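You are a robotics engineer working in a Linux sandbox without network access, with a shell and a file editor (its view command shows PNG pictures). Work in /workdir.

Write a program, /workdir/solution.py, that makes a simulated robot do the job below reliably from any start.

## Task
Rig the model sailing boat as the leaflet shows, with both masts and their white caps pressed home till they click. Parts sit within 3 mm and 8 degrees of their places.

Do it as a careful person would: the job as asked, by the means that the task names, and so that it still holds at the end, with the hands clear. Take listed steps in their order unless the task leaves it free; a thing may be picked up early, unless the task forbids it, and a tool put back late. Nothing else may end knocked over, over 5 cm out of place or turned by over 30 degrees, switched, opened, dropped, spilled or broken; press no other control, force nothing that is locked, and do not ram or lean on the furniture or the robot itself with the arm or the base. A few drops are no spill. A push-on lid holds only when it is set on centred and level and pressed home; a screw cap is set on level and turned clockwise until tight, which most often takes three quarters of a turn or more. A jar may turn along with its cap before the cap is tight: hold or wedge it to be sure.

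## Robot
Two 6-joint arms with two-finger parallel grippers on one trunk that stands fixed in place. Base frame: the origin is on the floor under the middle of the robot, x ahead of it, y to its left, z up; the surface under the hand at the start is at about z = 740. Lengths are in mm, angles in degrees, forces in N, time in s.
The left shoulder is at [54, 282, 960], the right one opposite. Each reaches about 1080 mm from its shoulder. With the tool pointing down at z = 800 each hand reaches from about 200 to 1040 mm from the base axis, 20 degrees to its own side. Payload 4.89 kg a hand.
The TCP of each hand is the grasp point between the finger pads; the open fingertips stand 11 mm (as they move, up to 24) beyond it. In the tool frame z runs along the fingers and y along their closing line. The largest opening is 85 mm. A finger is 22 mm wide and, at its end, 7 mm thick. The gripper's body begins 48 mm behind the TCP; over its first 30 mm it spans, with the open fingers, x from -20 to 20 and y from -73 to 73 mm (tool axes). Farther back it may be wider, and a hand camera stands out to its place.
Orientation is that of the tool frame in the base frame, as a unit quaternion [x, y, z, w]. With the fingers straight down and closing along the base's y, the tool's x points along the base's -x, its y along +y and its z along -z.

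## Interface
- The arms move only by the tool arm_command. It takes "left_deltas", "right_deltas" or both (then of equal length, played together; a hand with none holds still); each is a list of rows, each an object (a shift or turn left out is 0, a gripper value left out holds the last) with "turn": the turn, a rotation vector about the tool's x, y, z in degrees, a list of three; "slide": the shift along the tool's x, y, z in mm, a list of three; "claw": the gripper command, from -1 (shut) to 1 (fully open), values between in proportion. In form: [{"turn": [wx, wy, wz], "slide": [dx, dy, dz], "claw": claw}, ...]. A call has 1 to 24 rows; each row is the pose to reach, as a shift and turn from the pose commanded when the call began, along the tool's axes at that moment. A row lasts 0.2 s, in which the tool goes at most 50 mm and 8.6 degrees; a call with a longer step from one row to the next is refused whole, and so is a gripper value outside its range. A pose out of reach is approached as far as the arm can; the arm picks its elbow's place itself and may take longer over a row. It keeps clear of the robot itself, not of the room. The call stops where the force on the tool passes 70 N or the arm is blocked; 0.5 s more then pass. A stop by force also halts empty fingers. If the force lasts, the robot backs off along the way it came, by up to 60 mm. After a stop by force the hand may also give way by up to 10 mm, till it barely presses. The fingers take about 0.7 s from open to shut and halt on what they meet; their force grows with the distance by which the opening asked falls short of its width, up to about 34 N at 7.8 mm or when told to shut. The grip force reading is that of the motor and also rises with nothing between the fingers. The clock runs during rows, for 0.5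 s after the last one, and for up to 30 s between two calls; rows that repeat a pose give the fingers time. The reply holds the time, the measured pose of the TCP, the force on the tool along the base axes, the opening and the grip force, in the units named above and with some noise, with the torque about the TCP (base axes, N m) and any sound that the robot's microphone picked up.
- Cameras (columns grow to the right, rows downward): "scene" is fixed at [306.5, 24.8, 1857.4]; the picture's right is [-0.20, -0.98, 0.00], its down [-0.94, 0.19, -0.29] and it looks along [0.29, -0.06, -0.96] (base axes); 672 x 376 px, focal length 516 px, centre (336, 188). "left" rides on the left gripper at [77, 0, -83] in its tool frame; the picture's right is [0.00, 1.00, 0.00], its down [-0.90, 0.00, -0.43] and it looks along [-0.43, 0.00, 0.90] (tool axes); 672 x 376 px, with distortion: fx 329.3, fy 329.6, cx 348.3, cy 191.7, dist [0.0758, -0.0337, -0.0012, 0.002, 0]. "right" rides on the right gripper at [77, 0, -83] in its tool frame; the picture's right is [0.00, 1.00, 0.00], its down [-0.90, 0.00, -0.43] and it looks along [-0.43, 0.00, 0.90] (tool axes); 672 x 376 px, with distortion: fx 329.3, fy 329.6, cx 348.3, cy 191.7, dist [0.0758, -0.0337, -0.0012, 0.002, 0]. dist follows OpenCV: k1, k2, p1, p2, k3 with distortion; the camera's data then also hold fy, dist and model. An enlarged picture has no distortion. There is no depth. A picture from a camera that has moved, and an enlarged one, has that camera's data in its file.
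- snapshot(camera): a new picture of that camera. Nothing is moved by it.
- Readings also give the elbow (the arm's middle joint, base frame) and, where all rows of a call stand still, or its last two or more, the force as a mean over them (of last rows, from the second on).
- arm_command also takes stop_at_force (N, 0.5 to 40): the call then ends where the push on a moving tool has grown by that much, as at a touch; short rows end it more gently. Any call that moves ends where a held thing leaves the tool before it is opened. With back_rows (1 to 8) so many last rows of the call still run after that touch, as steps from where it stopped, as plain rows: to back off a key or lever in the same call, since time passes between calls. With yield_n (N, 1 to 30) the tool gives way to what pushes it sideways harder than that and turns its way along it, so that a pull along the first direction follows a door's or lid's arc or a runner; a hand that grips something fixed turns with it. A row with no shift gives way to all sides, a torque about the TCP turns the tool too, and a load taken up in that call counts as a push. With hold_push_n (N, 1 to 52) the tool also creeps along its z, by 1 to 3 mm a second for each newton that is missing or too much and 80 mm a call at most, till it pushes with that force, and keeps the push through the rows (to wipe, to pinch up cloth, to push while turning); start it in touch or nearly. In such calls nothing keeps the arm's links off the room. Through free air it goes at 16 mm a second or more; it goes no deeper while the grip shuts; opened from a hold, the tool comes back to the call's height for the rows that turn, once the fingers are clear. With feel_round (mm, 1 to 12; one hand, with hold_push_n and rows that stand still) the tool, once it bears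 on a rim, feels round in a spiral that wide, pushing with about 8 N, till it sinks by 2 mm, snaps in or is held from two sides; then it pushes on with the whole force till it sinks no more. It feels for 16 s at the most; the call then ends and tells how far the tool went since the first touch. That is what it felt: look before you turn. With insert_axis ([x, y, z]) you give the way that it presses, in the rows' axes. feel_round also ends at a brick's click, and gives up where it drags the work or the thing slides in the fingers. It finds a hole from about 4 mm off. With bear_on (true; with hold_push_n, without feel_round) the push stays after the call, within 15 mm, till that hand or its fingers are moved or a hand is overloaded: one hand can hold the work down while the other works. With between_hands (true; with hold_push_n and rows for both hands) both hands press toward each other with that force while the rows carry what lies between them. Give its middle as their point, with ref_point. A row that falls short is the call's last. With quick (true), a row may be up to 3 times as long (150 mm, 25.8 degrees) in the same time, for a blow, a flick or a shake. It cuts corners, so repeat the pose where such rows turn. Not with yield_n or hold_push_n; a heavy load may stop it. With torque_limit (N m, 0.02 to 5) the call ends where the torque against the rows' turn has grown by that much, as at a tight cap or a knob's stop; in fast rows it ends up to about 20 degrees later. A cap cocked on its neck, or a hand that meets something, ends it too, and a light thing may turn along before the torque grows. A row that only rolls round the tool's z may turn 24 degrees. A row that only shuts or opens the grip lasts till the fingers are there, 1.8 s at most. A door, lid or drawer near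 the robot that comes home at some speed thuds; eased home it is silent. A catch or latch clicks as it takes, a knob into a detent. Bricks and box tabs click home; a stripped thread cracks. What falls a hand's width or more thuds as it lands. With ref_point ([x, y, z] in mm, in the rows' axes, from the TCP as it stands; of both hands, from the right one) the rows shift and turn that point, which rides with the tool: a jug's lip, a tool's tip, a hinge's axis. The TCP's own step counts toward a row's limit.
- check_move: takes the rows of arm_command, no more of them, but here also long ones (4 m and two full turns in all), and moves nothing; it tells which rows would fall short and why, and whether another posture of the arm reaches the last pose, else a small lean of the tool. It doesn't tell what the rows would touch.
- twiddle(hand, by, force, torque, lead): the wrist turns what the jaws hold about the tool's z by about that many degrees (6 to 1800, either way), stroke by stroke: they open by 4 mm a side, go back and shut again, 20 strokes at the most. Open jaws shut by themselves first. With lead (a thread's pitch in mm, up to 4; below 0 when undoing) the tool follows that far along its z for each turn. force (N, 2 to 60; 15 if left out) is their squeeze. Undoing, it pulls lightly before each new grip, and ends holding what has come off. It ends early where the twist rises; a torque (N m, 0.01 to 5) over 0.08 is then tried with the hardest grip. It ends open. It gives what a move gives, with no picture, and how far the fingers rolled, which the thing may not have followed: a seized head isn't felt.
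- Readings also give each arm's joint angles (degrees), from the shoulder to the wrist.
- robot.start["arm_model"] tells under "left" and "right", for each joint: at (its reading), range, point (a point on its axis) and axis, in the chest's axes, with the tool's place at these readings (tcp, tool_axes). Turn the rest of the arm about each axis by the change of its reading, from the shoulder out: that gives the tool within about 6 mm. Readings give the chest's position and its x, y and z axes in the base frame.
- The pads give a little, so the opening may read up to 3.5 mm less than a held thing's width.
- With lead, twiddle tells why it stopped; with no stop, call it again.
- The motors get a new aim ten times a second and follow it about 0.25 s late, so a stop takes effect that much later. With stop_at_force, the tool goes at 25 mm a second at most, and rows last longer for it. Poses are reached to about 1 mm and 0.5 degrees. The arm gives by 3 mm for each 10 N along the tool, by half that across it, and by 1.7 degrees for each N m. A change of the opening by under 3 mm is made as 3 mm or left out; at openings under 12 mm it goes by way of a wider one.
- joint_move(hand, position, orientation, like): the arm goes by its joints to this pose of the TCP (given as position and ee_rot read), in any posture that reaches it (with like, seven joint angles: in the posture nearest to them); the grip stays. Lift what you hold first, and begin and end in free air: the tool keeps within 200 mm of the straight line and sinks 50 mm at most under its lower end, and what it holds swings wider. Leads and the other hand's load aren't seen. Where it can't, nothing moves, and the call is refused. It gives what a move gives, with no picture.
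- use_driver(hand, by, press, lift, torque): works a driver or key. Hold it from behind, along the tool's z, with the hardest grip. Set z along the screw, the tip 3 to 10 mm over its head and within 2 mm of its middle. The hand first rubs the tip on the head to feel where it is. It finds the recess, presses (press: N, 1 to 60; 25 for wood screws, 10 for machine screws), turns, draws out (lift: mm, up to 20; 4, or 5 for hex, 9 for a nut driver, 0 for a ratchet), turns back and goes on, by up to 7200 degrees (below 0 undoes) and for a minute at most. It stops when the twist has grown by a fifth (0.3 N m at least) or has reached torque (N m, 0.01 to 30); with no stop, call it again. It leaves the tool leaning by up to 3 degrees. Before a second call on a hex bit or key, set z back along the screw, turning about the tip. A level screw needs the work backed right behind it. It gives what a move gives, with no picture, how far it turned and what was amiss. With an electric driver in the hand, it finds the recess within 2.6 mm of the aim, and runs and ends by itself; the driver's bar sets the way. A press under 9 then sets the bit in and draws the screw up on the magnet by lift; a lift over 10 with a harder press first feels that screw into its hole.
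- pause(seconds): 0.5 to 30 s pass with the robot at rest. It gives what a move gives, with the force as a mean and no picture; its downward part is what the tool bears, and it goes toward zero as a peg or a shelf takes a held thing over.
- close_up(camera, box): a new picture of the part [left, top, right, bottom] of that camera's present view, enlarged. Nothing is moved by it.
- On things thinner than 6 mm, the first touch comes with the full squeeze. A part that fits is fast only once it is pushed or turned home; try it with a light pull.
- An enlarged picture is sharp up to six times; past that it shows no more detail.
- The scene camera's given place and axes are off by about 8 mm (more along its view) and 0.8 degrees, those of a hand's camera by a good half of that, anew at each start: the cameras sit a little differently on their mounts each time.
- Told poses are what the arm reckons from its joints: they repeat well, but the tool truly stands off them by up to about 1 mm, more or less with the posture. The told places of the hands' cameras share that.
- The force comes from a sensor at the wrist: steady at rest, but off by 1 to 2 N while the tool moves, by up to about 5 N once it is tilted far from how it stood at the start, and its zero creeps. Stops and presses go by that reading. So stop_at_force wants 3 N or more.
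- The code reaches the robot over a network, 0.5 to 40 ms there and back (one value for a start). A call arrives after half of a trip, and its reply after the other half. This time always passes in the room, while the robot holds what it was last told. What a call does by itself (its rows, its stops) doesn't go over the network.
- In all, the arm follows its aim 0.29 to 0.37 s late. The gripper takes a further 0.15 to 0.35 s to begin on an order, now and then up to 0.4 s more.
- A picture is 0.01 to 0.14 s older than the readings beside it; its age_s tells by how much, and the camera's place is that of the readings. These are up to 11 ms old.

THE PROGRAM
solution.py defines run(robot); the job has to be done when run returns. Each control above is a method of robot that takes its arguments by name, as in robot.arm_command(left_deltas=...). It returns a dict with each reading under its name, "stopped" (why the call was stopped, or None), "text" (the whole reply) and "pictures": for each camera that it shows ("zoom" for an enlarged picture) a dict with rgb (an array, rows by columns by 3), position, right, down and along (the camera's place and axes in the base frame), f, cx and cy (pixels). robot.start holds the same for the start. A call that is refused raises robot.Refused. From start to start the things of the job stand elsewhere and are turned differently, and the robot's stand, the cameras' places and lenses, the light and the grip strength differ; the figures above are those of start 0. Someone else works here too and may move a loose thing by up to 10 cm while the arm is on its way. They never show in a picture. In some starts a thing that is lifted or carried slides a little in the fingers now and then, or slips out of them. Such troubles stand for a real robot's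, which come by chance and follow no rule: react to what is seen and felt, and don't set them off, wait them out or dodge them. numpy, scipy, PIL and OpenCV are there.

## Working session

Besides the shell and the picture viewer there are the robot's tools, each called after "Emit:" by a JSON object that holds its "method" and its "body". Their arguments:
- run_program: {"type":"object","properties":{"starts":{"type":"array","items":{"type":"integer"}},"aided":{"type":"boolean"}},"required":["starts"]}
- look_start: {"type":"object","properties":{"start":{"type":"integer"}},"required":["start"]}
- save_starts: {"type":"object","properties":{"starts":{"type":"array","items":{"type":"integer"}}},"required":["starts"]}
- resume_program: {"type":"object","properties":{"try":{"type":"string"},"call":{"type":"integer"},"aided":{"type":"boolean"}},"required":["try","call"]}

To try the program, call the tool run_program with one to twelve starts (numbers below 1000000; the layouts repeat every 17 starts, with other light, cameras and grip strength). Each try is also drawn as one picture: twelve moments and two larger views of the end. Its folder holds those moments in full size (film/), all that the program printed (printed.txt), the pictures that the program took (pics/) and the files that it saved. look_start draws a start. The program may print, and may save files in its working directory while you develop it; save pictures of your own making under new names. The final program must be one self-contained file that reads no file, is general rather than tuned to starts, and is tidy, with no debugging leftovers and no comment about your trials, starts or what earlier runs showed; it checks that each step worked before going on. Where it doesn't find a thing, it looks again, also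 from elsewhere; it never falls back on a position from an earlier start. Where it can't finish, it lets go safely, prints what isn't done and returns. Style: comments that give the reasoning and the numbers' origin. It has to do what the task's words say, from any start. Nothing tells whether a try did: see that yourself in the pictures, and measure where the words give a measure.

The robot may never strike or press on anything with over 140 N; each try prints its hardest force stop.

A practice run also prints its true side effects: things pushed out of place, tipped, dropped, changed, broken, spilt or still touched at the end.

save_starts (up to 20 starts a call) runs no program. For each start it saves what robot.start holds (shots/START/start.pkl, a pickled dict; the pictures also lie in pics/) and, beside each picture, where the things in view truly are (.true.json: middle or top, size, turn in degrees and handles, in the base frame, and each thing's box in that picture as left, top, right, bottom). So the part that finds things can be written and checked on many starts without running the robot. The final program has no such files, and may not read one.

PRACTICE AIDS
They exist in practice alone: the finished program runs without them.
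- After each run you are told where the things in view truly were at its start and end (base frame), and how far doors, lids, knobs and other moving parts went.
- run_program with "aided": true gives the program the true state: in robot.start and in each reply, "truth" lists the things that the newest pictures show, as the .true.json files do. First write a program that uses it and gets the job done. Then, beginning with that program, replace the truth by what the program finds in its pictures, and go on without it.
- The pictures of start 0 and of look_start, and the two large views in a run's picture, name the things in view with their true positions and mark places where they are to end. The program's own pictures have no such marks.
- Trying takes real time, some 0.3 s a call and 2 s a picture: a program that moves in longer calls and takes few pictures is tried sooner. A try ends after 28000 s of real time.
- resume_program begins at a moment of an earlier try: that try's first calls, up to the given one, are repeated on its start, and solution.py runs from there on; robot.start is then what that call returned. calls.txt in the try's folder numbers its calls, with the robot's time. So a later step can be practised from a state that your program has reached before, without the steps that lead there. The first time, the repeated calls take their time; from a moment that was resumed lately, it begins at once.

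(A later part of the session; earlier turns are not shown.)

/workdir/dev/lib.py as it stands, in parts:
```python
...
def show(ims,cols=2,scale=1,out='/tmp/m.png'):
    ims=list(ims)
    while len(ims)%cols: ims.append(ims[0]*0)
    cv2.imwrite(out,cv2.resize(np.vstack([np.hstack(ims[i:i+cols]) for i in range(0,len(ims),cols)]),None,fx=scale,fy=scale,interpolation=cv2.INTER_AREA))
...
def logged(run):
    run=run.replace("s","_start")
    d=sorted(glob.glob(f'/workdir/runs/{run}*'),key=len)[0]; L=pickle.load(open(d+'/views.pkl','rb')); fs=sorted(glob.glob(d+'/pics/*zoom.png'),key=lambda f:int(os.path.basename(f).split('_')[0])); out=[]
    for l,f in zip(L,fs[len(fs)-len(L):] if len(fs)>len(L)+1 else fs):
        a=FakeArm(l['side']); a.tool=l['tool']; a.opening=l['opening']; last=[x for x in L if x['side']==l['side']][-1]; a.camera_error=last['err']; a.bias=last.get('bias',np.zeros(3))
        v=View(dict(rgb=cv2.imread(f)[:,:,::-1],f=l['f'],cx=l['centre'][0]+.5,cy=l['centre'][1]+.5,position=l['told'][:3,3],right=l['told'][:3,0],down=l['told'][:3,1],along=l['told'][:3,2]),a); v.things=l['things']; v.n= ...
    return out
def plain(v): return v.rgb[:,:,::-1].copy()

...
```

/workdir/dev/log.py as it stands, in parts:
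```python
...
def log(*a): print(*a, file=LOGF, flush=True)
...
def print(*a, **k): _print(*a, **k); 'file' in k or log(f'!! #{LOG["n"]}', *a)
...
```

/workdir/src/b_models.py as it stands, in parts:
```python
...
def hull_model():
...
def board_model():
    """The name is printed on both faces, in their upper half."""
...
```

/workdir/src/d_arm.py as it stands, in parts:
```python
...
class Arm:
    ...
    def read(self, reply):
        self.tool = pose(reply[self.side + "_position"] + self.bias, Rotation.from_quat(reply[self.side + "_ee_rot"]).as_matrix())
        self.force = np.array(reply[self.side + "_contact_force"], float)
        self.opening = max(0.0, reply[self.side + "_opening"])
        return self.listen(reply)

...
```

```bash
cd /workdir/dev; cat sub.py; sed -n 1,60p ../src/d_arm.py; cat ../src/h_handling.py
```

```text
def sub(p,*pairs):
    p='/workdir/src/'+p.removesuffix('.py')+'.py'; s=open(p).read()
    for a,b in zip(pairs[::2],pairs[1::2]):
        assert s.count(a)==1,(p,a,s.count(a)); s=s.replace(a,b)
    open(p,'w').write(s)
def cut(p,a,b,new):
    p='/workdir/src/'+p.removesuffix('.py')+'.py'; s=open(p).read(); i=s.index(a); j=len(s) if b is None else s.index(b,i); open(p,'w').write(s[:i]+new+s[j:])


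# ---------------------------------------------------------------------------- arms

# Link lengths, as robot.start["arm_model"] gives them.
UPPER_ARM, FOREARM, WRIST_TO_TCP = 425.0, 392.2, 242.0
UPPER_ARM_ASIDE, WRIST_ASIDE, WRIST_AHEAD = 138.0, 133.3, 99.7
REACH = 808.0               # shoulder to wrist; at 817 the elbow is straight
LINK = 62.0                 # radius that covers the links and their joint housings
ROLL_LIMIT = 170.0          # the last joint stops at 175


def lean_and_yaw(R):
    """Tool axes as a lean of the fingers off the vertical (rotation vector) and a yaw."""
    lean = swing(-Z, R[:3, 2])
    x = turn(-lean) @ -R[:3, 0]
    return lean, np.degrees(np.arctan2(x[1], x[0]))


def tool_axes(lean, yaw):
    return turn(lean) @ turn(np.multiply.outer(yaw, Z)) @ DOWN


def wrap(degrees):
    return (degrees + 180) % 360 - 180


class Arm:
    """One arm: its readings, its inverse kinematics and its basic moves."""

    def __init__(self, robot, side):
        self.robot, self.side = robot, side
        self.sign = 1 if side == "left" else -1
        self.base = np.add(robot.start["chest position"], robot.start["arm_model"][side]["point"][0])
        self.camera_error = np.eye(4)   # true camera in the told camera's axes, found by calibration
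        self.bias = np.zeros(3)         # added to the told places, so that both arms agree
        self.clicked = False            # set when a push fit is heard to snap
        self.read(robot.start)
        self.unloaded = self.force
        self.mount = inverse(self.tool) @ told_camera(robot.start["pictures"][side])
        self.home = pose((380, self.sign * 560, 1150), tool_axes(0 * Z, self.sign * 20))

    def read(self, reply):
        self.tool = pose(reply[self.side + "_position"] + self.bias, Rotation.from_quat(reply[self.side + "_ee_rot"]).as_matrix())
        self.force = np.array(reply[self.side + "_contact_force"], float)
        self.opening = max(0.0, reply[self.side + "_opening"])
        return self.listen(reply)

    def listen(self, reply):
        self.clicked |= bool(re.search("heard:.*(snap|click)", reply.get("text", "")))
        return reply

    @property
    def pose(self):
        return self.tool

    @property
    def body(self):
        """The gripper and the links."""
        links = Model(1e3)


# ---------------------------------------------------------------------------- picking and placing

SNAP = 56.0                             # push fits take up to 45 N; the robot stops by itself at 70
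GIVE = np.array([0.15, 0.15, 0.3])      # mm per N along the tool's axes, from the task
PLAY = 2.6                              # a part this near its landing is down


class Handler(Lookout):
    """The moves that take one part to its seat."""

    def measure_held(self, part, views):
        """Find how a part sits in the fingers: it can slide and swing in the plane of the pads, and roll if round."""
        arm, solids = part.carrier, self.solids(part)
        rods = part.model.solids[part.model.solids.rounds & (abs(2 * part.model.solids.halves[:, 0] - part.grip.width) < 1)]
        y = arm.tool[:3, 1]
        z = unit(np.cross((part.pose @ rods.frames[0])[:3, 2], y)) if len(rods.frames) else arm.tool[:3, 2]
        about = pose(apply(part.pose, [part.grip.point])[0], np.column_stack([np.cross(y, z), y, z]))
        trust = (1.5, 0.7, 1.5, 2 if len(rods.frames) else 0.6, 3, 0.6) if views[0].arm is arm else (2.5, 2, 2.5, 2, 4, 2)
        fit = polish(part.model, part.pose, views, solids, trust, about, arm.tool @ part.gripped)
        if fit.support < 0.75 and fit.seen > 10:
            slides = RANDOM.normal(size=(6000, 6)) * (7, 0, 7, 3, 14, 1) * RANDOM.random((6000, 1))
            if fit.support < SURE - 0.15:       # a long part may have swung right down by its own weight
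                slides[::2, 4] = RANDOM.uniform(-100, 100, 3000)
            seeds = about @ pose(slides[:, :3], turn(slides[:, 3:])) @ inverse(about) @ part.pose
            for T in search(part.model, seeds, masks_for(views), 2.5, 12):
                slid = refine(part.model, T, views, solids, trust, about)
                if slid.support > max(fit.support + 0.07, SURE) and slid.seen > fit.seen / 2 and self.plausible(part, slid.pose, solids):
                    fit = slid
        if fit.support > SURE - 0.15:
            part.put(fit.pose, arm)
        if fit.support > SURE and (len(views) > 1 or norm(fit.pose[:3, 3] - (arm.tool @ part.gripped)[:3, 3]) > 4):
            part.gripped = part.offset
        return fit.support > SURE - 0.15 or fit.seen < 30

    def check_grip(self, part):
        if part.carrier.opening < part.grip.width - 4.5:
            raise Trouble(f"the {part.name} slipped out of the fingers")

    def recheck(self, part, view):
        """A last picture before the fingers close in: someone may have moved the part."""
        fit = polish(part.model, part.pose, [view], self.solids(part), (1.2, 1.2, 1, 1, 1, 3))
        best = max([fit] + self.candidates(part, [view], [part.pose]), key=lambda fit: fit.support)
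        if fit.support < best.support - 0.07:
            fit = best
        # One picture tells depth poorly, so the fit is slid along the line of sight to the known height.
        middle = apply(fit.pose, [part.model.middle])[0]
        ray = middle - view.eye
        T = part.twin(shifted(fit.pose, ray * (part.middle[2] - middle[2]) / min(ray[2], -0.5 * norm(ray))))
        if fit.support < SURE - 0.05 or norm(apply(T, part.model.marks) - apply(part.pose, part.model.marks)).max() > 6:
            raise Trouble(f"the {part.name} is not where it was")
        part.put(T, part.carrier)

    def grasp(self, part, hold, slack=SLACK):
        """Close the fingers on a part that lies somewhere or is in the other hand."""
        arm, grip = hold.arm, hold.grip
        part.failures[tuple(grip.point)] += 1           # until the grip has proved itself
        part.misses += 1
        self.give_way(arm)
        self.travel(arm, backed(part.pose @ grip.tool, BACK), grip.width + 2 * slack)
        view = self.shoot(arm, apply(part.pose, part.model.marks))
        if not part.held:
            self.recheck(part, view)
        elif not self.measure_held(part, [view]):
            raise Trouble(f"the {part.name} is not in the hand as it was")
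        tool = part.pose @ grip.tool
        arm.move(backed(tool, 30), step=15)
        # In the air the two arms can disagree by as much as a shallow bite, so an empty grip is tried again deeper.
        for deeper in (1.5, 4.5, 7.5) if part.held else (0,):
            arm.glide(backed(tool, -deeper), step=2.5, stop_at_force=6)
            if norm(arm.tool[:3, 3] - backed(tool, -deeper)[:3, 3]) > 2.2:
                raise Trouble(f"the fingers met something on their way to the {part.name}")
            arm.set_fingers(0)
            if grip.width - 4 < arm.opening < grip.width + 2.5:
                break
            arm.set_fingers(max(grip.width, arm.opening) + 2 * slack)
        else:
            raise Trouble(f"the fingers missed the {part.name}")
        part.failures[tuple(grip.point)] -= 1
        aside = apply(inverse(arm.tool) @ part.pose, [grip.point])[0, 1]        # shutting has centred it
        part.put(shifted(part.pose, arm.tool[:3, :3] @ (0, -aside, 0.7 * deeper)), arm)
        part.grip, part.gripped, part.setbacks, part.misses = grip, part.offset, 0, 0
        part.done = part.clicked = False

    def lift(self, part, crawl=False):
        """Raise a part that has just been gripped; with crawl, draw it out along the fingers instead."""
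        arm = part.carrier
        low = raised(arm.tool, CRAWL)
        way = (low, backed(low, BACK)) if crawl else (raised(arm.tool, part.entry + RISE),)
        for _ in range(1 if crawl else 2):      # a peg that binds in its socket is free once the hand has given way
            stopped = arm.glide(*way, step=4, stop_at_force=15)["stopped"]
            self.check_grip(part)
            if not stopped:
                return
        raise Trouble(f"the {part.name} is caught on something")

    def let_go(self, part, onto=None):
        arm = part.carrier
        arm.set_fingers(part.grip.width + 2 * LOOSE)
        part.put(part.pose, onto)
        part.doubtful = True
        arm.move(backed(arm.tool, BACK), step=12)

    def hand_over(self, part, stage, hold):
        giver, width = part.carrier, part.grip.width
        self.give_way(giver)
        self.travel(giver, stage @ inverse(part.offset))
        self.check_grip(part)
        self.measure_held(part, [self.shoot(giver, apply(part.pose, part.model.marks))])
        self.grasp(part, hold)
        giver.set_fingers(width + 2 * SLACK)
        giver.move(backed(giver.tool, BACK), step=12)
        hold.arm.read(self.robot.pause(seconds=0.5))
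        self.give_way(hold.arm)

    def put_down(self, part, stage):
        """Lower a held part onto the table until it touches."""
        arm = part.carrier
        self.travel(arm, raised(stage, 30) @ inverse(part.offset))
        self.check_grip(part)
        self.measure_held(part, [self.shoot(arm, apply(part.pose, part.model.marks))])
        tool = stage @ inverse(part.offset)
        arm.glide(raised(tool, 8), step=4, stop_at_force=6)
        arm.glide(raised(tool, -3), step=1, stop_at_force=4)
        self.let_go(part)
        part.moves += 1

    def line_up(self, part, landing, watchers):
        """Measure the held part and its seat in the same pictures, so that the cameras' own errors cancel."""
        self.check_grip(part)
        seat = part.seat() @ landing
        near = part.model.marks[norm(part.model.marks[:, None] - part.mating).min(1) < 70]
        views = [self.shoot(arm, np.vstack([apply(part.pose, near), apply(seat, part.mating)]), 24) for arm in watchers]
        # Only the thing that is to carry the part has to be in plain sight.
        if not self.agree(views, part.bases(), seat[:3, 3])[-1]:
            raise Trouble(f"the {part.base.name} is not where it was")
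        if not self.measure_held(part, views):
            raise Trouble(f"the {part.name} is not in the hand as it was")

    def post_watcher(self, part, landing):
        """The hand's own camera can't tell depth, so the free arm watches from the side, if it can get there."""
        arm, tool = part.carrier, part.seat() @ landing @ inverse(part.offset)
        joint = apply(raised(part.pose, np.array([0, -4, -9])), part.mating).reshape(-1, 3)
        lower = RANDOM.permutation(part.model.skin[norm(part.model.skin[:, None] - part.mating).min(1) < 20])[:30]
        points = np.vstack([joint] * 4 + [apply(part.pose, lower)])
        swept = np.vstack([arm.skin(T, arm.opening + 2 * LOOSE) for T in (tool, backed(tool, BACK))])
        with contextlib.suppress(Trouble):
            return [arm, self.take_post(points, [part], [unit((arm.tool @ CAMERA)[:3, 3] - joint.mean(0))], 24, 50, swept)]
        return [arm]

    def insert(self, part, landing):
        """Lower a held part into its seat, lining it up anew where it stops short; returns the arms that watch."""
        arm = part.carrier

        def tool_at(height):
            return raised(part.seat() @ landing, height) @ inverse(part.offset)

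        def heights():
            return (apply(part.pose, part.mating) - apply(part.seat() @ landing, part.mating))[:, 2]

        self.travel(arm, tool_at(part.entry + RISE))
        self.line_up(part, landing, [arm])
        arm.glide(tool_at(part.entry + 12), step=3, stop_at_force=6)
        watchers, rim = self.post_watcher(part, landing), part.entry
        play = PLAY + 2 * (part.crown is not None)      # what can be pushed home may stand that much higher
        for attempt in range(4):
            # The joints stick by half a millimetre when they reverse, so each correction goes with a step down.
            self.line_up(part, landing, watchers)
            arm.glide(tool_at(rim + 4), step=2, stop_at_force=6)
            self.line_up(part, landing, watchers)
            arm.glide(tool_at(rim + 1), tool_at(-3), stop_at_force=5)
            # Once a part has entered, feeling round further than its play drags the light hull along.
            if attempt and heights().max() > play and not arm.clicked:
                radius = 3 if heights().min() > part.entry - 2 else 1.5
                arm.send([arm.tool] * 2, hold_push_n=9, feel_round=radius, insert_axis=(-arm.tool[2, :3]).tolist())
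            self.line_up(part, landing, watchers)
            if heights().max() < play or arm.clicked:
                return watchers
            rim = min(heights().max(), part.entry)
            arm.glide(raised(arm.tool, 3), tool_at(rim + 9), step=2, stop_at_force=8)
        raise Trouble(f"the {part.name} does not go into its place")

    def bear_down(self, arm, most, travel):
        """Push straight down with growing force, up to a click or the given travel, and ease off again."""
        def push_with(force):
            # The arm is a spring: aim it so that it pushes as asked, and sideways forces die away.
            R, lacking = arm.tool[:3, :3], force * Z - (arm.force - arm.unloaded)
            return arm.send([shifted(arm.tool, -R @ (GIVE * (lacking @ R)))] * 2)

        lowest = arm.tool[2, 3] - travel
        for force in np.append(steps(8, most, 8), most):
            if arm.clicked or push_with(force)["stopped"] or arm.tool[2, 3] < lowest:
                break
        for _ in range(5):
            if norm(arm.force - arm.unloaded) > 4:
                push_with(1)

    def place(self, part, landing):
        arm = part.carrier
        self.give_way(arm)
        arm.clicked = False
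        watchers = self.insert(part, landing)
        if part.clicks:
            self.bear_down(arm, SNAP, 3)    # past that the grip is sliding, as it does from about 22 N
            part.clicked = arm.clicked
        self.let_go(part, part.base)
        return watchers

    def push_home(self, part):
        """Press on the crown of a part that has started into its seat, with the shut fingertips."""
        crown, home = apply(part.pose, [part.crown])[0], apply(part.seat(), [part.crown])[0]
        slant, bearing, yaw = patch(range(0, 41, 5), range(0, 360, 30), range(0, 360, 30)).T
        leans = (turn(bearing[:, None] * Z) @ Y) * slant[:, None]
        tools = pose(np.append(crown[:2], home[2]), tool_axes(leans, yaw)) @ pose(-fingertip(0) * Z)
        points, rise = self.skin(part), crown[2] - home[2] + RISE
        for _, (a, i) in ranked(np.array([strain(arm, tools, rise, 8) for arm in self.arms]),
                                lambda a, i: room(self, self.arms[a], tools[i], 0, points, rise), 1500):
            arm, tool = self.arms[a], tools[i]
            break
        else:
            raise Trouble(f"the {part.name} cannot be pressed")
        self.give_way(arm)
        self.travel(arm, raised(tool, rise), 0)
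        arm.set_fingers(0)
        arm.clicked = False
        if arm.glide(raised(tool, -3), stop_at_force=4)["stopped"]:
            if not part.clicks:         # the board may be wedged aslant in its slot, so its top is drawn upright
                arm.glide(shifted(arm.tool, (home - crown) * (1, 1, 0) - Z), stop_at_force=5)
            self.bear_down(arm, SNAP if part.clicks else 8, rise - RISE + 3)
        part.clicked |= part.clicks and arm.clicked
        arm.move(raised(arm.tool, 12), backed(raised(arm.tool, 12), BACK - 12), step=12)
        return [arm]
```

```bash
cd /workdir; cat runs/030_start54/printed.txt | cut -c1-150; grep -v "cand [^n]" runs/030_start54/log.txt | cut -c1-190 | head -90
```

```text
advance: no way was found to grip the name board
advance: no way was found to grip the name board
advance: no way was found to grip the name board
advance: no way was found to grip the name board
advance: the fingers missed the name board
advance: the right arm was stopped on its way
Not done: name board
   short #18 left 2.1 [ 378.1  559.8 1149.2] 682.0 [[213.0, 580.0, 1391.0], [309.0, 488.0, 1391.0], [378.0, 560.0, 1391.0]]
   short #46 left 2.0 [ 898.5   25.  1023.9] 767.0 [[785.0, 313.0, 1186.0], [765.0, 181.0, 1186.0], [860.0, 167.0, 1216.0]]
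  cand name board v0-19  [0.71] [634.9  65.1 764.1] yaw 90.2 tilt 0.0 1.5s
  cand name board v30-31  [0.89] [634.5  65.5 764. ] yaw 90.2 tilt 0.0 1.5s
  ink 0.040
  ink 0.040
  ink 0.259
  ink 0.009
   short #66 left 2.8 [724.49 114.46 861.61] 589.0 [[603.0, 218.0, 1061.0], [557.0, 93.0, 1061.0], [648.0, 59.0, 1084.0]]
== stock bias [ 0.39 -0.54  0.51] call 79 t=183
  hull [ 853.  -129.   741.5] yaw -83.5 tilt 0.2
 plan name board cost 8 1s right pt [49.  0. 14.] w6 c0 tilt 0  right pt [49.  0. 14.] w6 c0 tilt 6
  cand name board v45-45  [0.9  0.87] [634.7  64.9 764. ] yaw 89.6 tilt 0.0 0.4s
 picked name board #103 o6.0
  line v46 #107 0.92 miss [-0.   1.8 36.6] [ 0.8  2.  32.7] hand [ 0.   0.8  0.  -0.7  1.5  0.3]
  line v47 #111 0.83/0.81 miss [-0.2 -2.8 13.7] [-0.5 -2.7 19.7] hand [-1.   0.5 -0.4  0.9 -1.4  0.2]
  line v49 #114 0.83/0.85 miss [-0.4  0.1 10.3] [-0.5  0.1 10.5] hand [-1.1  0.6 -0.1  1.3 -1.6  0.3]
  line v51 #117 0.79/0.79 miss [-0.3  1.3  4.5] [ 0.5  1.6 -2.3] hand [-1.1  1.   0.1  0.8  1.5 -0. ]
   short #122 left 3.1 [ 377.29  558.76 1149.01] 684.0 [[211.0, 579.0, 1391.0], [307.0, 487.0, 1391.0], [376.0, 560.0, 1391.0]]
  cand name board v55-56  [0.83 0.73 0.71] [ 784.2 -134.9  780.8] yaw -83.8 tilt 8.5 0.6s
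  ink 0.040
  ink 0.040
  ink 0.040
  ink 0.040
  ink 0.215
  ink 0.006
  inspect name board v53+ REFOUND 0.49/0.67 [-2.  -1.7  3.8  7.2  4.2 -0. ] False 
== name board done=False call 131 t=298
   shut empty #133
   #134  [783.1, -136.6, 822.3] F[0.3, -0.2, 1.7] o0.0 F by as much as was asked; the commanded pose now lies on th
   #136  [786.1, -136.5, 822.1] F[-1.6, -0.6, 6.7] o0.0 
   #137  [786.1, -136.5, 822.1] F[-1.7, -0.9, 7.0] o0.0 
  cand name board v60-61  [0.75 0.72 0.41] [ 787.  -133.5  789.5] yaw -85.2 tilt 9.6 0.5s
  cand name board v60-61 any [0.77 0.77 0.76] [ 787.2 -133.5  791. ] yaw -85.5 tilt 168.5 2.4s
  ink 0.040
  ink 0.040
  ink 0.119
  ink 0.035
  inspect name board v59 REFOUND 0.29 [   3.    -1.4   14.1   -2.1 -170.8   11.4] False 
== name board done=False call 147 t=326
!! #147 advance: no way was found to grip the name board
  hull [ 852.3 -129.1  741.6] yaw -83.9 tilt 0.2
== recovered call 156 t=345
  cand name board v66-67  [0.76 0.5  0.54] [ 786.  -134.9  780.3] yaw -83.9 tilt 174.8 0.4s
  ink 0.005
  ink 0.290
   shut empty #162
   #163  [784.3, -136.6, 821.8] F[-0.2, -1.1, 1.3] o0.0 F by as much as was asked; the commanded pose now lies on th
  cand name board v69-70  [0.77 0.59] [ 786.3 -134.9  780.3] yaw 96.1 tilt 6.1 0.4s
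  ink 0.167
  ink 0.023
  inspect name board v68 REFOUND 0.54 [ 2.1 -1.2  4.  -3.3 -5.   0. ] False 
== name board done=False call 173 t=378
   shut empty #175
   #176  [784.1, -136.7, 821.9] F[-0.2, 0.1, 1.3] o0.0 F by as much as was asked; the commanded pose now lies on th
   short #178 right 2.0 [ 783.31 -137.06  821.29] 653.0 [[692.0, -288.0, 1054.0], [665.0, -157.0, 1054.0], [762.0, -137.0, 1062.0]]
   #179  [783.9, -137.6, 821.8] F[-1.1, 0.1, 7.6] o0.0 
   short #180 right 2.0 [ 782.61 -136.96  821.09] 652.0 [[692.0, -287.0, 1054.0], [664.0, -157.0, 1054.0], [761.0, -137.0, 1062.0]]
   short #181 right 2.1 [ 778.11 -136.66  878.89] 660.0 [[688.0, -287.0, 1112.0], [660.0, -157.0, 1112.0], [757.0, -136.0, 1120.0]]
  cand name board v72-73  [0.74] [ 785.  -136.   783.8] yaw 95.5 tilt 0.0 0.5s
  cand name board v72-73 any [0.85 0.81 0.79] [ 784.8 -139.1  804.5] yaw -87.0 tilt 19.6 2.3s
  cand name board v74-75  [0.5  0.5  0.49] [ 785.  -139.1  803.9] yaw -86.1 tilt 18.6 0.6s
  cand name board v74-75 any [0.73 0.5  0.58] [ 785.8 -134.9  780.4] yaw -83.9 tilt 5.5 2.5s
  cand name board v76-77  [0.81] [ 785.5 -135.   781. ] yaw -84.0 tilt 5.1 0.5s
  ink 0.040
  ink 0.040
  ink 0.040
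  ink 0.040
  ink 0.262
  ink 0.007
  inspect name board v71 REFOUND 0.65 [-2.3  0.5  4.1  0.6  4.8  0.1] False 
== name board done=False call 198 t=427
   shut empty #200
   #201  [784.5, -136.9, 821.7] F[0.6, -0.9, 1.3] o0.0 F by as much as was asked; the commanded pose now lies on th
   #204  [784.2, -137.5, 821.7] F[-0.6, -0.1, 6.1] o0.0 
  cand name board v81-82  [0.76] [ 785.8 -134.7  780.8] yaw -84.0 tilt 5.0 0.6s
  ink 0.040
  ink 0.040
  ink 0.040
  ink 0.040
  ink 0.208
  ink 0.041
  inspect name board v80 REFOUND 0.67 [-2.2  0.6  4.1  0.9  4.7  0.1] False 
== name board done=False call 217 t=458
   shut empty #219
   #220  [785.4, -134.9, 822.3] F[0.3, 0.0, 0.5] o0.0 F by as much as was asked; the commanded pose now lies on th
   #222  [785.6, -135.5, 822.2] F[0.6, 0.0, 6.2] o0.0 
   #223  [785.2, -135.6, 822.2] F[0.2, 0.4, 6.4] o0.0 
   short #225 right 2.3 [ 782.31 -131.86  879.39] 683.0 [[706.0, -266.0, 1118.0], [675.0, -136.0, 1118.0], [772.0, -113.0, 1120.0]]
  cand name board v86-87  [0.68] [ 785.3 -134.2  783.5] yaw -84.7 tilt 0.0 0.6s
```

```bash
cd /workdir/dev; sed -n '/name board done=False call 217/,$p' ../runs/030_start54/log.txt | grep -v "cand \|ink \|short" | cut -c1-150 | head -60; cat > q.py <<'E'
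from lib import *
V=logged('030s54'); b=board_model(); h=hull_model()
show([cv2.resize(plain(V[i]),(672,376)) for i in (49,50,51,52,53,54,55,56,76)],3,.7)
E
python3 q.py; grep -n "SLOT" ../src/b_models.py
```

```text
== name board done=False call 217 t=458
   shut empty #219
   #220  [785.4, -134.9, 822.3] F[0.3, 0.0, 0.5] o0.0 F by as much as was asked; the commanded pose now lies on th
   #222  [785.6, -135.5, 822.2] F[0.6, 0.0, 6.2] o0.0 
   #223  [785.2, -135.6, 822.2] F[0.2, 0.4, 6.4] o0.0 
  inspect name board v85 REFOUND 0.49 [-2.9  0.1  6.8  0.  -0.2 -0.5] False 
== name board done=False call 236 t=495
   shut empty #238
   #239  [784.8, -133.5, 822.2] F[-0.2, -1.0, 1.1] o0.0 F by as much as was asked; the commanded pose now lies on th
  inspect name board v91 REFOUND 0.54 [-2.5 -0.4  5.   0.   4.7  0.2] False 
== name board done=False call 253 t=528
   shut empty #255
   #256  [784.5, -137.8, 821.8] F[0.4, -0.3, 1.2] o0.0 F by as much as was asked; the commanded pose now lies on th
   #259  [785.1, -138.6, 821.7] F[-0.7, 0.6, 6.5] o0.0 
  inspect name board v96 REFOUND 0.63 [-2.   0.6  4.2  0.8  4.7  0.1] False 
== name board done=False call 271 t=559
   shut empty #273
   #274  [784.6, -136.9, 821.9] F[0.1, -0.2, 0.5] o0.0 F by as much as was asked; the commanded pose now lies on th
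   #276  [783.7, -137.1, 821.7] F[-0.2, 0.5, 6.1] o0.0 
   #277  [783.7, -137.1, 821.7] F[-0.5, 0.5, 6.1] o0.0 
  inspect name board v101 REFOUND 0.60 [-2.1  0.5  4.2  0.5  4.8  0.1] False 
== name board done=False call 287 t=590
   shut empty #289
   #290  [785.3, -134.6, 822.1] F[-0.2, -0.3, 1.5] o0.0 F by as much as was asked; the commanded pose now lies on th
  inspect name board v105 REFOUND 0.47 [ 2.1 -2.4  4.5 -8.  -4.8 -0.4] False 
== name board done=False call 303 t=617
!! #303 advance: no way was found to grip the name board
  hull [ 852.  -129.1  741.1] yaw -83.9 tilt 0.5
== recovered call 311 t=635
!! #321 advance: no way was found to grip the name board
  hull [ 852.3 -129.   741. ] yaw -83.9 tilt 0.3
== recovered call 329 t=672
!! #339 advance: no way was found to grip the name board
  hull [ 852.7 -129.   741.3] yaw -83.9 tilt 0.3
== recovered call 348 t=710
   shut empty #358
   #359  [786.8, -138.8, 821.7] F[0.1, 0.1, 1.0] o0.0 F by as much as was asked; the commanded pose now lies on th
   #362  [787.0, -138.8, 821.7] F[-1.1, -0.5, 6.8] o0.0 
  inspect name board v132 REFOUND 0.35 [-2.3  2.1  6.1  7.8  1.  -0.6] False 
== name board done=False call 376 t=764
 plan name board cost 86 5s right pt [49.  0. 14.] w6 c0 tilt 8  right pt [49.  0. 14.] w6 c0 tilt 6
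   shut empty #381
!! #382 advance: the fingers missed the name board
  hull [ 853.  -129.1  741.5] yaw -83.9 tilt 0.3
== recovered call 391 t=795
 plan aft keg cost 3 4s right pt [-0. -0. -7.] w22 c0 tilt 15  right pt [-0. -0. -7.] w22 c0 tilt 15
 picked aft keg #396 o22.3
  line v143 #400 0.86 miss [ 2.1  0.9 33.9] hand [-0.5  0.6 -0.1  0.4  0.1 -0.5]
  line v144 #404 0.86/0.83 miss [ 0.2 -0.1 20.5] hand [-0.5  0.3 -0.   0.4  0.1 -0.4]
  line v146 #407 0.86/0.84 miss [ 0.   0.5 12.1] hand [-0.5  0.1  0.5  0.5  0.1 -0.4]
  line v148 #410 0.78/0.81 miss [ 0.2 -0.1  0. ] hand [-0.5  0.2 -0.3  0.7  0.1 -0.5]
  inspect aft keg v150+  0.82/0.88 [ 0.1  0.1  0.1 -0.2 -0.2  0. ] True 
== aft keg done=True call 414 t=841
 plan forward keg cost 3 1s right pt [0. 0. 7.] w22 c0 tilt 15  right pt [0. 0. 7.] w22 c0 tilt 15
 picked forward keg #420 o22.1
  line v153 #424 0.86 miss [-1.8  0.3 31.5] hand [ 0.6  0.  -0.3  0.4  0.1  0.2]
  line v154 #428 0.85/0.83 miss [ 0.1 -0.4 19.6] hand [-0.   0.1  0.5  0.6  0.1  0.3]
  line v156 #431 0.85/0.85 miss [ 0.2 -0.5 12.2] hand [0.1 0.7 0.4 0.7 0.1 0.4]
  line v158 #434 0.80/0.81 miss [ 0.2 -0.1 -0.7] hand [-0.4  0.6  0.4  0.9  0.5  0.5]
  inspect forward keg v160+  0.84/0.84 [-0.4 -0.3 -0.3 -0.3  0.  -0.6] True 
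195:SLOT_Y, SLOT_FLOOR = -67.2, 20.0
242:    m.socket((0, SLOT_Y, 28.8), 10.8, (126, 18), (111.8, 7.3))
```

View /tmp/m.png

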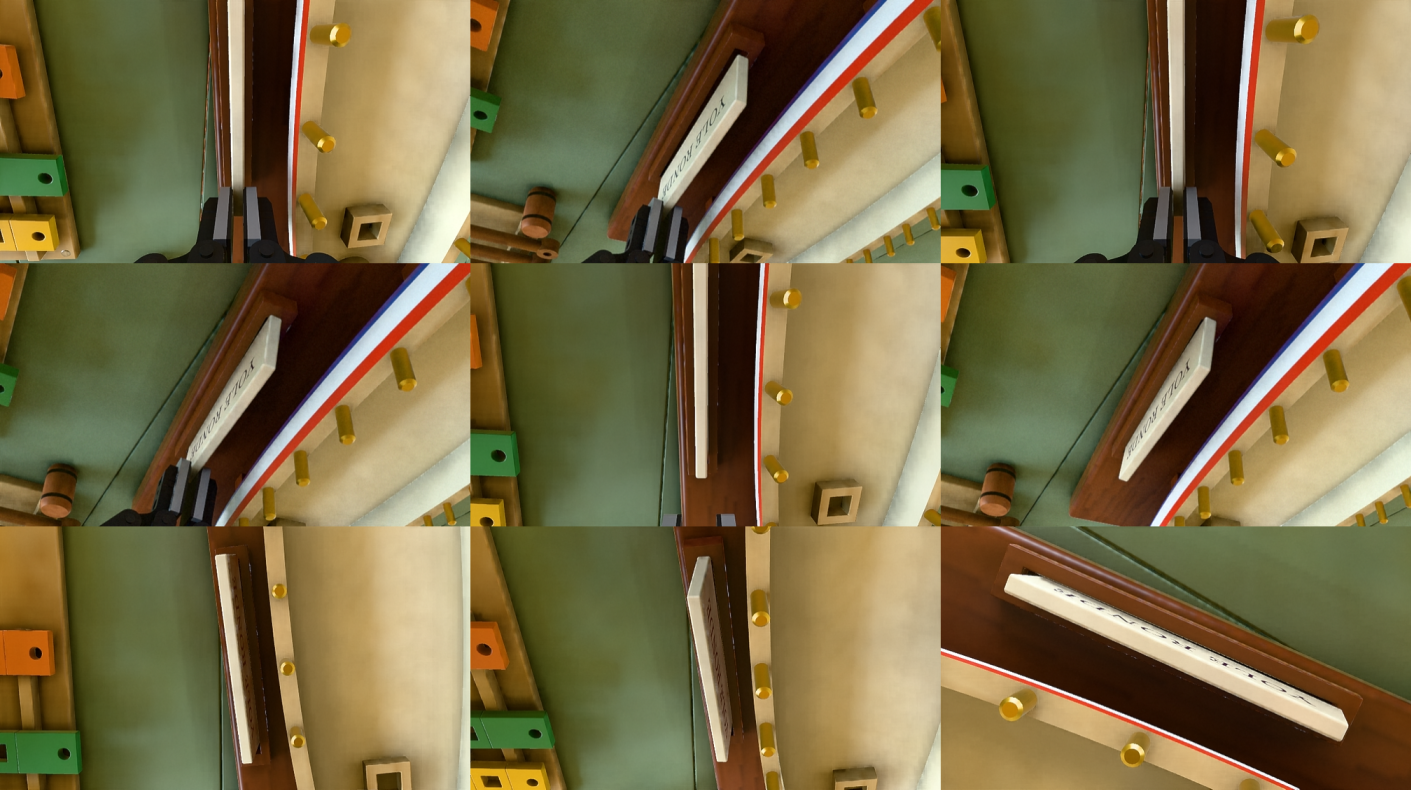

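```bash
cd /workdir/runs; for d in 027_* 028_* 030_*; do python3 - $d <<'E'
import sys,re
L=open(sys.argv[1]+'/log.txt').read().split('\n'); out=[]; on=False; last=''
for l in L:
    if l.startswith(' plan name board'): on=True; m=re.findall(r'pt \[(.*?)\] w6 c\d+ tilt (\d+)',l); out.append('P%s'%(m[-1][0].split()[0]+'/'+m[-1][1] if m else ''))
    if on and l.startswith('  line'): last=l
    if on and l.startswith('  inspect name'):
        if last: out.append(re.sub(r'\s+',' ',last[last.index('miss')+5:last.index('hand')])); last=''
        out.append(re.sub(r'\s+',' ',l[l.index('['):]).replace('True','T').replace('False','F'))
    if 'name board done=True' in l: break
print(sys.argv[1][-2:],' '.join(out)[:210])
E
done; sed -n 1,140p ../src/g_planning.py
```

```text
20 P49./6 [ 1. 0.1 -2.8] [ 1.2 0.2 -2.7]  [-0.6 0.1 -0.2 0.3 -0.2 0.2] T 
27 P49./6 [ 0.4 0.4 -1.7] [ 0.4 0.4 -1.8]  [-1.3 0.1 1.8 -0.2 0.9 0. ] T 
30 P49./6 [ 0.8 0.7 -0.2] [ 0.7 0.7 -1.1]  [-0.4 0.6 -0.8 -0.2 -0.2 -0.1] T 
31 P49./6 P49./6 [ 1.2 -0.1 -2. ] [ 1.1 -0.1 -2.2]  [-0.1 0.8 -0.7 0.8 -0. 0. ] T 
32 P49./6 [ 0.1 1. -1.1] [ 0.3 1. -1.7]  [-0.1 0.7 -0.1 0.4 -0. -0.1] T 
33 P49./6 [-0.4 0.6 -1.1] [-0.1 0.6 -1.8]  [-0.3 0.2 -0.2 0.5 0.1 0.2] T 
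34 P49./6 [ 0.4 0.2 -1.9] [ 0.4 0.2 -1.4]  [-0.3 0.5 -0.6 0.4 -0.6 -0.2] T 
35 P49./18 [-0.1 -0.3 -2.2] [-0.1 -0.3 -2.1]  [-0.7 0.9 0.4 1.5 0.3 0.1] T 
36 P49./6 [-0.1 0.5 -2.3] [-0.1 0.5 -2.5]  [-0.3 0.8 -0.5 -4.9 0. 0.1] T 
37 P49./6 [ 0.1 1. -0.7] [ 0.2 1. -1.6]  [-1.3 0.6 1. 1.1 0.2 0. ] T 
38 P49./6 [ 0.8 -0.9 -3.8] [ 0.6 -0.9 -2.8]  [-1.1 0.4 -0.2 0.2 0.2 0.1] T 
39 P49./6 [ 0.2 -0.7 -1.9] [-0. -0.8 -1.6]  [ 0.6 -0.8 -0. 4.7 0.1 0.1] T 
40 P49./6 [0.9 2.2 0.1] [ 1.2 2.2 -1.1]  [ 0.7 0.2 1.4 -0.3 -1. -0.1] T 
41 P49./6 [ 0.6 0. -1.5] [ 1. 0. -2.2]  [ 0. 1.2 -0.7 0.8 -0.1 -0. ] T 
42 P49./6 [ 1.4 -1.5 -3.6] [ 0.9 -1.5 -2.5]  [-0.6 0.3 -0.1 0.1 0.2 0.2] T 
43 P49./6 [ 1.8 -1.2 -3.3] [ 1. -1.3 -2.6]  [-0.2 0.9 -0.8 0.8 -0.2 -0. ] T 
44 P49./6 [-0.4 -2.2 0.9] [-0.6 -2.2 1.3]  [ 0.8 0.1 -0.1 -0. -0.1 -0. ] T 
45 P49./6 P49./6 P49./0 P-42./6 P P0./6 P0./7 P0./6 P0./6 P-49./9 [-0.8 -2. 0.3] [-0.6 -2. 1.1]  [ 0.6 0.2 0.3 -0.3 0.5 -0.1] T 
46 P49./6
47 P49./6 [ 0.5 -0.2 -2.6] [ 0.5 -0.2 -1.3]  [ 0.3 0.3 0.9 -0.1 0. -0. ] T 
48 P49./6 [ 0.1 0.4 -2.2] [ 0.2 0.4 -1.9]  [-0.3 0.7 -0.9 0.4 -0. 0. ] T 
49 P49./6 [ 0.3 1.1 -0.1] [ 0.3 1.1 -0.6]  [-0.4 0.1 -0.2 -0.4 0.4 0.4] T 
50 P49./6 [ 0.1 0.2 -2.2] [ 0.1 0.2 -2. ]  [-0.2 0.9 -0.9 0.5 0. 0.1] T 
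51 
52 P49./18 [-0.2 -0.9 -2.3] [-0.4 -0.9 -2.8]  [-0.5 -1.7 0.5 4.5 0.4 -0. ] T 
53 P49./6 [-0.5 -0.2 -2.5] [-0.7 -0.2 -1.8]  [ 0. 1. -0.3 0.8 -0. 0. ] T 
54 P49./6 [-0.3 1.3 4.5] [ 0.5 1.6 -2.3]  [-2. -1.7 3.8 7.2 4.2 -0. ] F  [ 3. -1.4 14.1 -2.1 -170.8 11.4] F  [ 2.1 -1.2 4. -3.3 -5. 0. ] F  [-2.3 0.5 4.1 0.6 4.8 0.1] F  [-2.2 0.6 4.1 0.9 4.7 0.1] F  [-2.9 0.1 6.8
55 P49./6 [ 1.1 -0.4 -0.3] [ 1.2 -0.3 -1.4]  [ 0.1 1.1 -0.6 1. -0.2 -0.1] T 
56 P49./6 [ 0.7 -0.3 -2. ] [ 0.7 -0.3 -2.3]  [ 0.3 0.2 -0.3 0.3 0.1 0.1] T 
57 P49./6 [ 0.5 -0.2 -1.5] [ 0.3 -0.2 -1.5]  [-0.3 -0.1 -0.1 -0.5 0.5 0.3] T 


# ---------------------------------------------------------------------------- planning
# Costs are in one made-up unit, in which leaning the hand by 14 degrees costs 1.

SLACK, TIGHT = 5.0, 2.5     # room at each pad when closing in on a part, as a rule and at the least
LOOSE = 3.5                 # and when letting it go
BACK = 60.0                 # how far off the hand waits before it closes in
RISE = 25.0                 # how far over its entry a part arrives and leaves
CRAWL = 3.0                 # how far a part under an overhang is raised before it is drawn out
REGRASP = 40.0              # cost of putting a part down, or handing it over, to grip it anew

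Hold = collections.namedtuple("Hold", "arm grip landing")
# With a stage, the first hold only takes the part there: onto the table or, with a second hold, to the other hand.
Plan = collections.namedtuple("Plan", "cost first stage second")


def backed(tools, distance):
    return tools @ pose(-np.multiply.outer(distance, Z))


def raised(T, height):
    return shifted(T, np.multiply.outer(height, Z))


def strain(arm, tools, rise, lean=14.0):
    """What a tool pose costs in lean and reach; infinite if it or the ways to it are out of reach."""
    stretch, roll, joints = arm.posture(tools)
    cost = (angle(tools[..., :3, 2], -Z) / lean) ** 2 + np.maximum(stretch - 740, 0) / 8 + np.maximum(abs(roll) - 120, 0) / 10
    ok = (arm.reaches(tools, 3) & arm.reaches(backed(tools, BACK)) & arm.reaches(raised(tools, rise))
          & (joints[..., 2].min(-1) > TABLE + LINK + 5))
    return np.where(ok, cost, np.inf)


def cramp(gap):
    """What a tight clearance costs; the models are good to a millimetre, and close moves stop at a touch."""
    return np.inf if gap < -0.8 else max(4 - gap, 0) ** 2 + 60 * max(0.6 - gap, 0)


def ranked(costs, extra, tries=20000):
    """Finite costs with their indices, least first, once extra(*index), which is slow to get, is added."""
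    waiting = []
    for flat in np.argsort(costs, axis=None)[:tries]:
        index = np.unravel_index(flat, costs.shape)
        while waiting and waiting[0][0] <= costs[index] + 1:
            yield heapq.heappop(waiting)
        if np.isinf(costs[index]):
            break
        total = costs[index] + extra(*index)
        if np.isfinite(total):
            heapq.heappush(waiting, (total, index))
    yield from sorted(waiting)


def fits_hand(part, grip):
    """Can the open fingers slide onto the part, and does it touch only the pads once they are shut?"""
    skin = apply(inverse(grip.tool), part.model.skin)
    way_in = (skin + np.array([0, 12, 30])[:, None, None] * Z).reshape(-1, 3)
    return (gripper_model(round(grip.width)).solids[2:].gap(skin, 3) > 1
            and gripper_model(round(grip.width + 2 * SLACK)).solids.gap(way_in, 3) > 1)


@functools.cache
def extremes(opening):
    """Corners of the pads, the cable plug and the camera: where the gripper first meets a table."""
    return gripper_model(opening).solids[[0, 1, -3, -2]].corners().reshape(-1, 3)


def hands_apart(giver, taker):
    """Least gap between two hands on one part, also while either of them comes or goes."""
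    solids = gripper_model(round(giver.width + 2 * SLACK)).solids
    skin = gripper_model(round(taker.width + 2 * SLACK)).skin[::2]
    return min(solids.gap(apply(inverse(backed(giver.tool, a)) @ backed(taker.tool, b), skin), 40)
               for a, b in ((0, 0), (0, 40), (40, 0)))


def room(scene, arm, tool, opening, points, rise):
    """What the clearance costs at a tool pose and on the ways to it, along the fingers and from rise above."""
    tools = np.vstack([backed(tool, (0, 12, 35, BACK)), raised(tool, (rise / 3, rise))])
    return cramp(scene.clearance(arm, tools, opening, points[norm(points - tool[:3, 3]) < 650], enough=-0.8))


class Planner:
    """Chooses the arm and the grip for one part, and a change of grip where one will not do.

    Options are indexed by arm (a, b), grip (g, h), landing (t) and stage (s).
    """

    def __init__(self, scene, part, ignoring=()):
        self.scene, self.part, self.arms = scene, part, scene.arms
        self.points, self.solids, self.rise = scene.skin(part, *ignoring), scene.solids(part), part.entry + RISE
        self.grips = part.grips + ([part.grip._replace(tool=inverse(part.offset))] if part.held else [])
        self.tools, self.landings = np.array([grip.tool for grip in self.grips]), part.seat() @ part.landings
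        for name in ("grip_cost", "pick_cost", "place_cost"):
            setattr(self, name, functools.cache(getattr(self, name)))
        # The risks that go with a grip count half at the pick and half at the seat.
        risks = np.array([grip.cost + 12 * part.failures[tuple(grip.point)] for grip in self.grips]) / 2
        self.outlines = np.array([extremes(round(grip.width)) for grip in self.grips])
        self.picks = np.array([strain(arm, part.pose @ self.tools, self.rise) + risks for arm in self.arms])
        self.picks[:, apply(part.pose @ self.tools, self.outlines)[..., 2].min(1) < TABLE - 1] = np.inf
        self.places = np.array([strain(arm, self.landings @ self.tools[:, None], self.rise, 10 if part.clicks else 14) + risks[:, None]
                                for arm in self.arms])
        if len(part.twins) <= 4:        # best by the first landing, and the same way round as it lay in the kit
            t = np.arange(len(part.landings))
            self.places += 8 * (t >= len(part.twins)) + 15 * (t % len(part.twins) > 0)
        self.pinned = self.roofed(part.pose)
        if part.held:
            self.picks[:] = np.inf
            self.picks[self.arms.index(part.carrier), -1] = 0

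    def grip_cost(self, g):
        return 0.0 if g == len(self.part.grips) or fits_hand(self.part, self.grips[g]) else np.inf

    def room(self, a, g, T, play=SLACK):
        opening = self.grips[g].width + 2 * play
        cost = self.grip_cost(g) or room(self.scene, self.arms[a], T @ self.tools[g], opening, self.points, self.rise)
        return cost + (np.isfinite(cost) and self.pinch_cost(g, T))

    def pinch_cost(self, g, T):
        """The pads must not shut on something else first, such as the plate that the part lies on."""
        tool = T @ self.tools[g]
        pads = gripper_model(round(self.grips[g].width)).solids[:2].at(tool)
        return 8 * REGRASP * (pads.gap(self.points[norm(self.points - tool[:3, 3]) < 90], 1) < -0.5)

    def snags(self, poses, points):
        """Would the part itself run into the points at any of the poses?"""
        points = points[norm(points - poses[0, :3, 3]) < 2 * self.part.model.radius + BACK + 30]
        return any(self.part.model.solids.at(T).gap(points, 1) < -2 for T in poses)

    def roofed(self, T):
        return self.snags(raised(T, steps(self.part.entry + 6, self.rise, 5)), self.points)

    def pick_cost(self, a, g):
        return 0.0 if self.part.held else np.inf if self.pinned else self.room(a, g, self.part.pose)

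    def place_cost(self, a, g, t):
        cost = self.room(a, g, self.landings[t], LOOSE)
        return cost + (np.isfinite(cost) and self.blindness(g, raised(self.landings[t], self.part.entry + 9)))

    def blindness(self, g, T):
```

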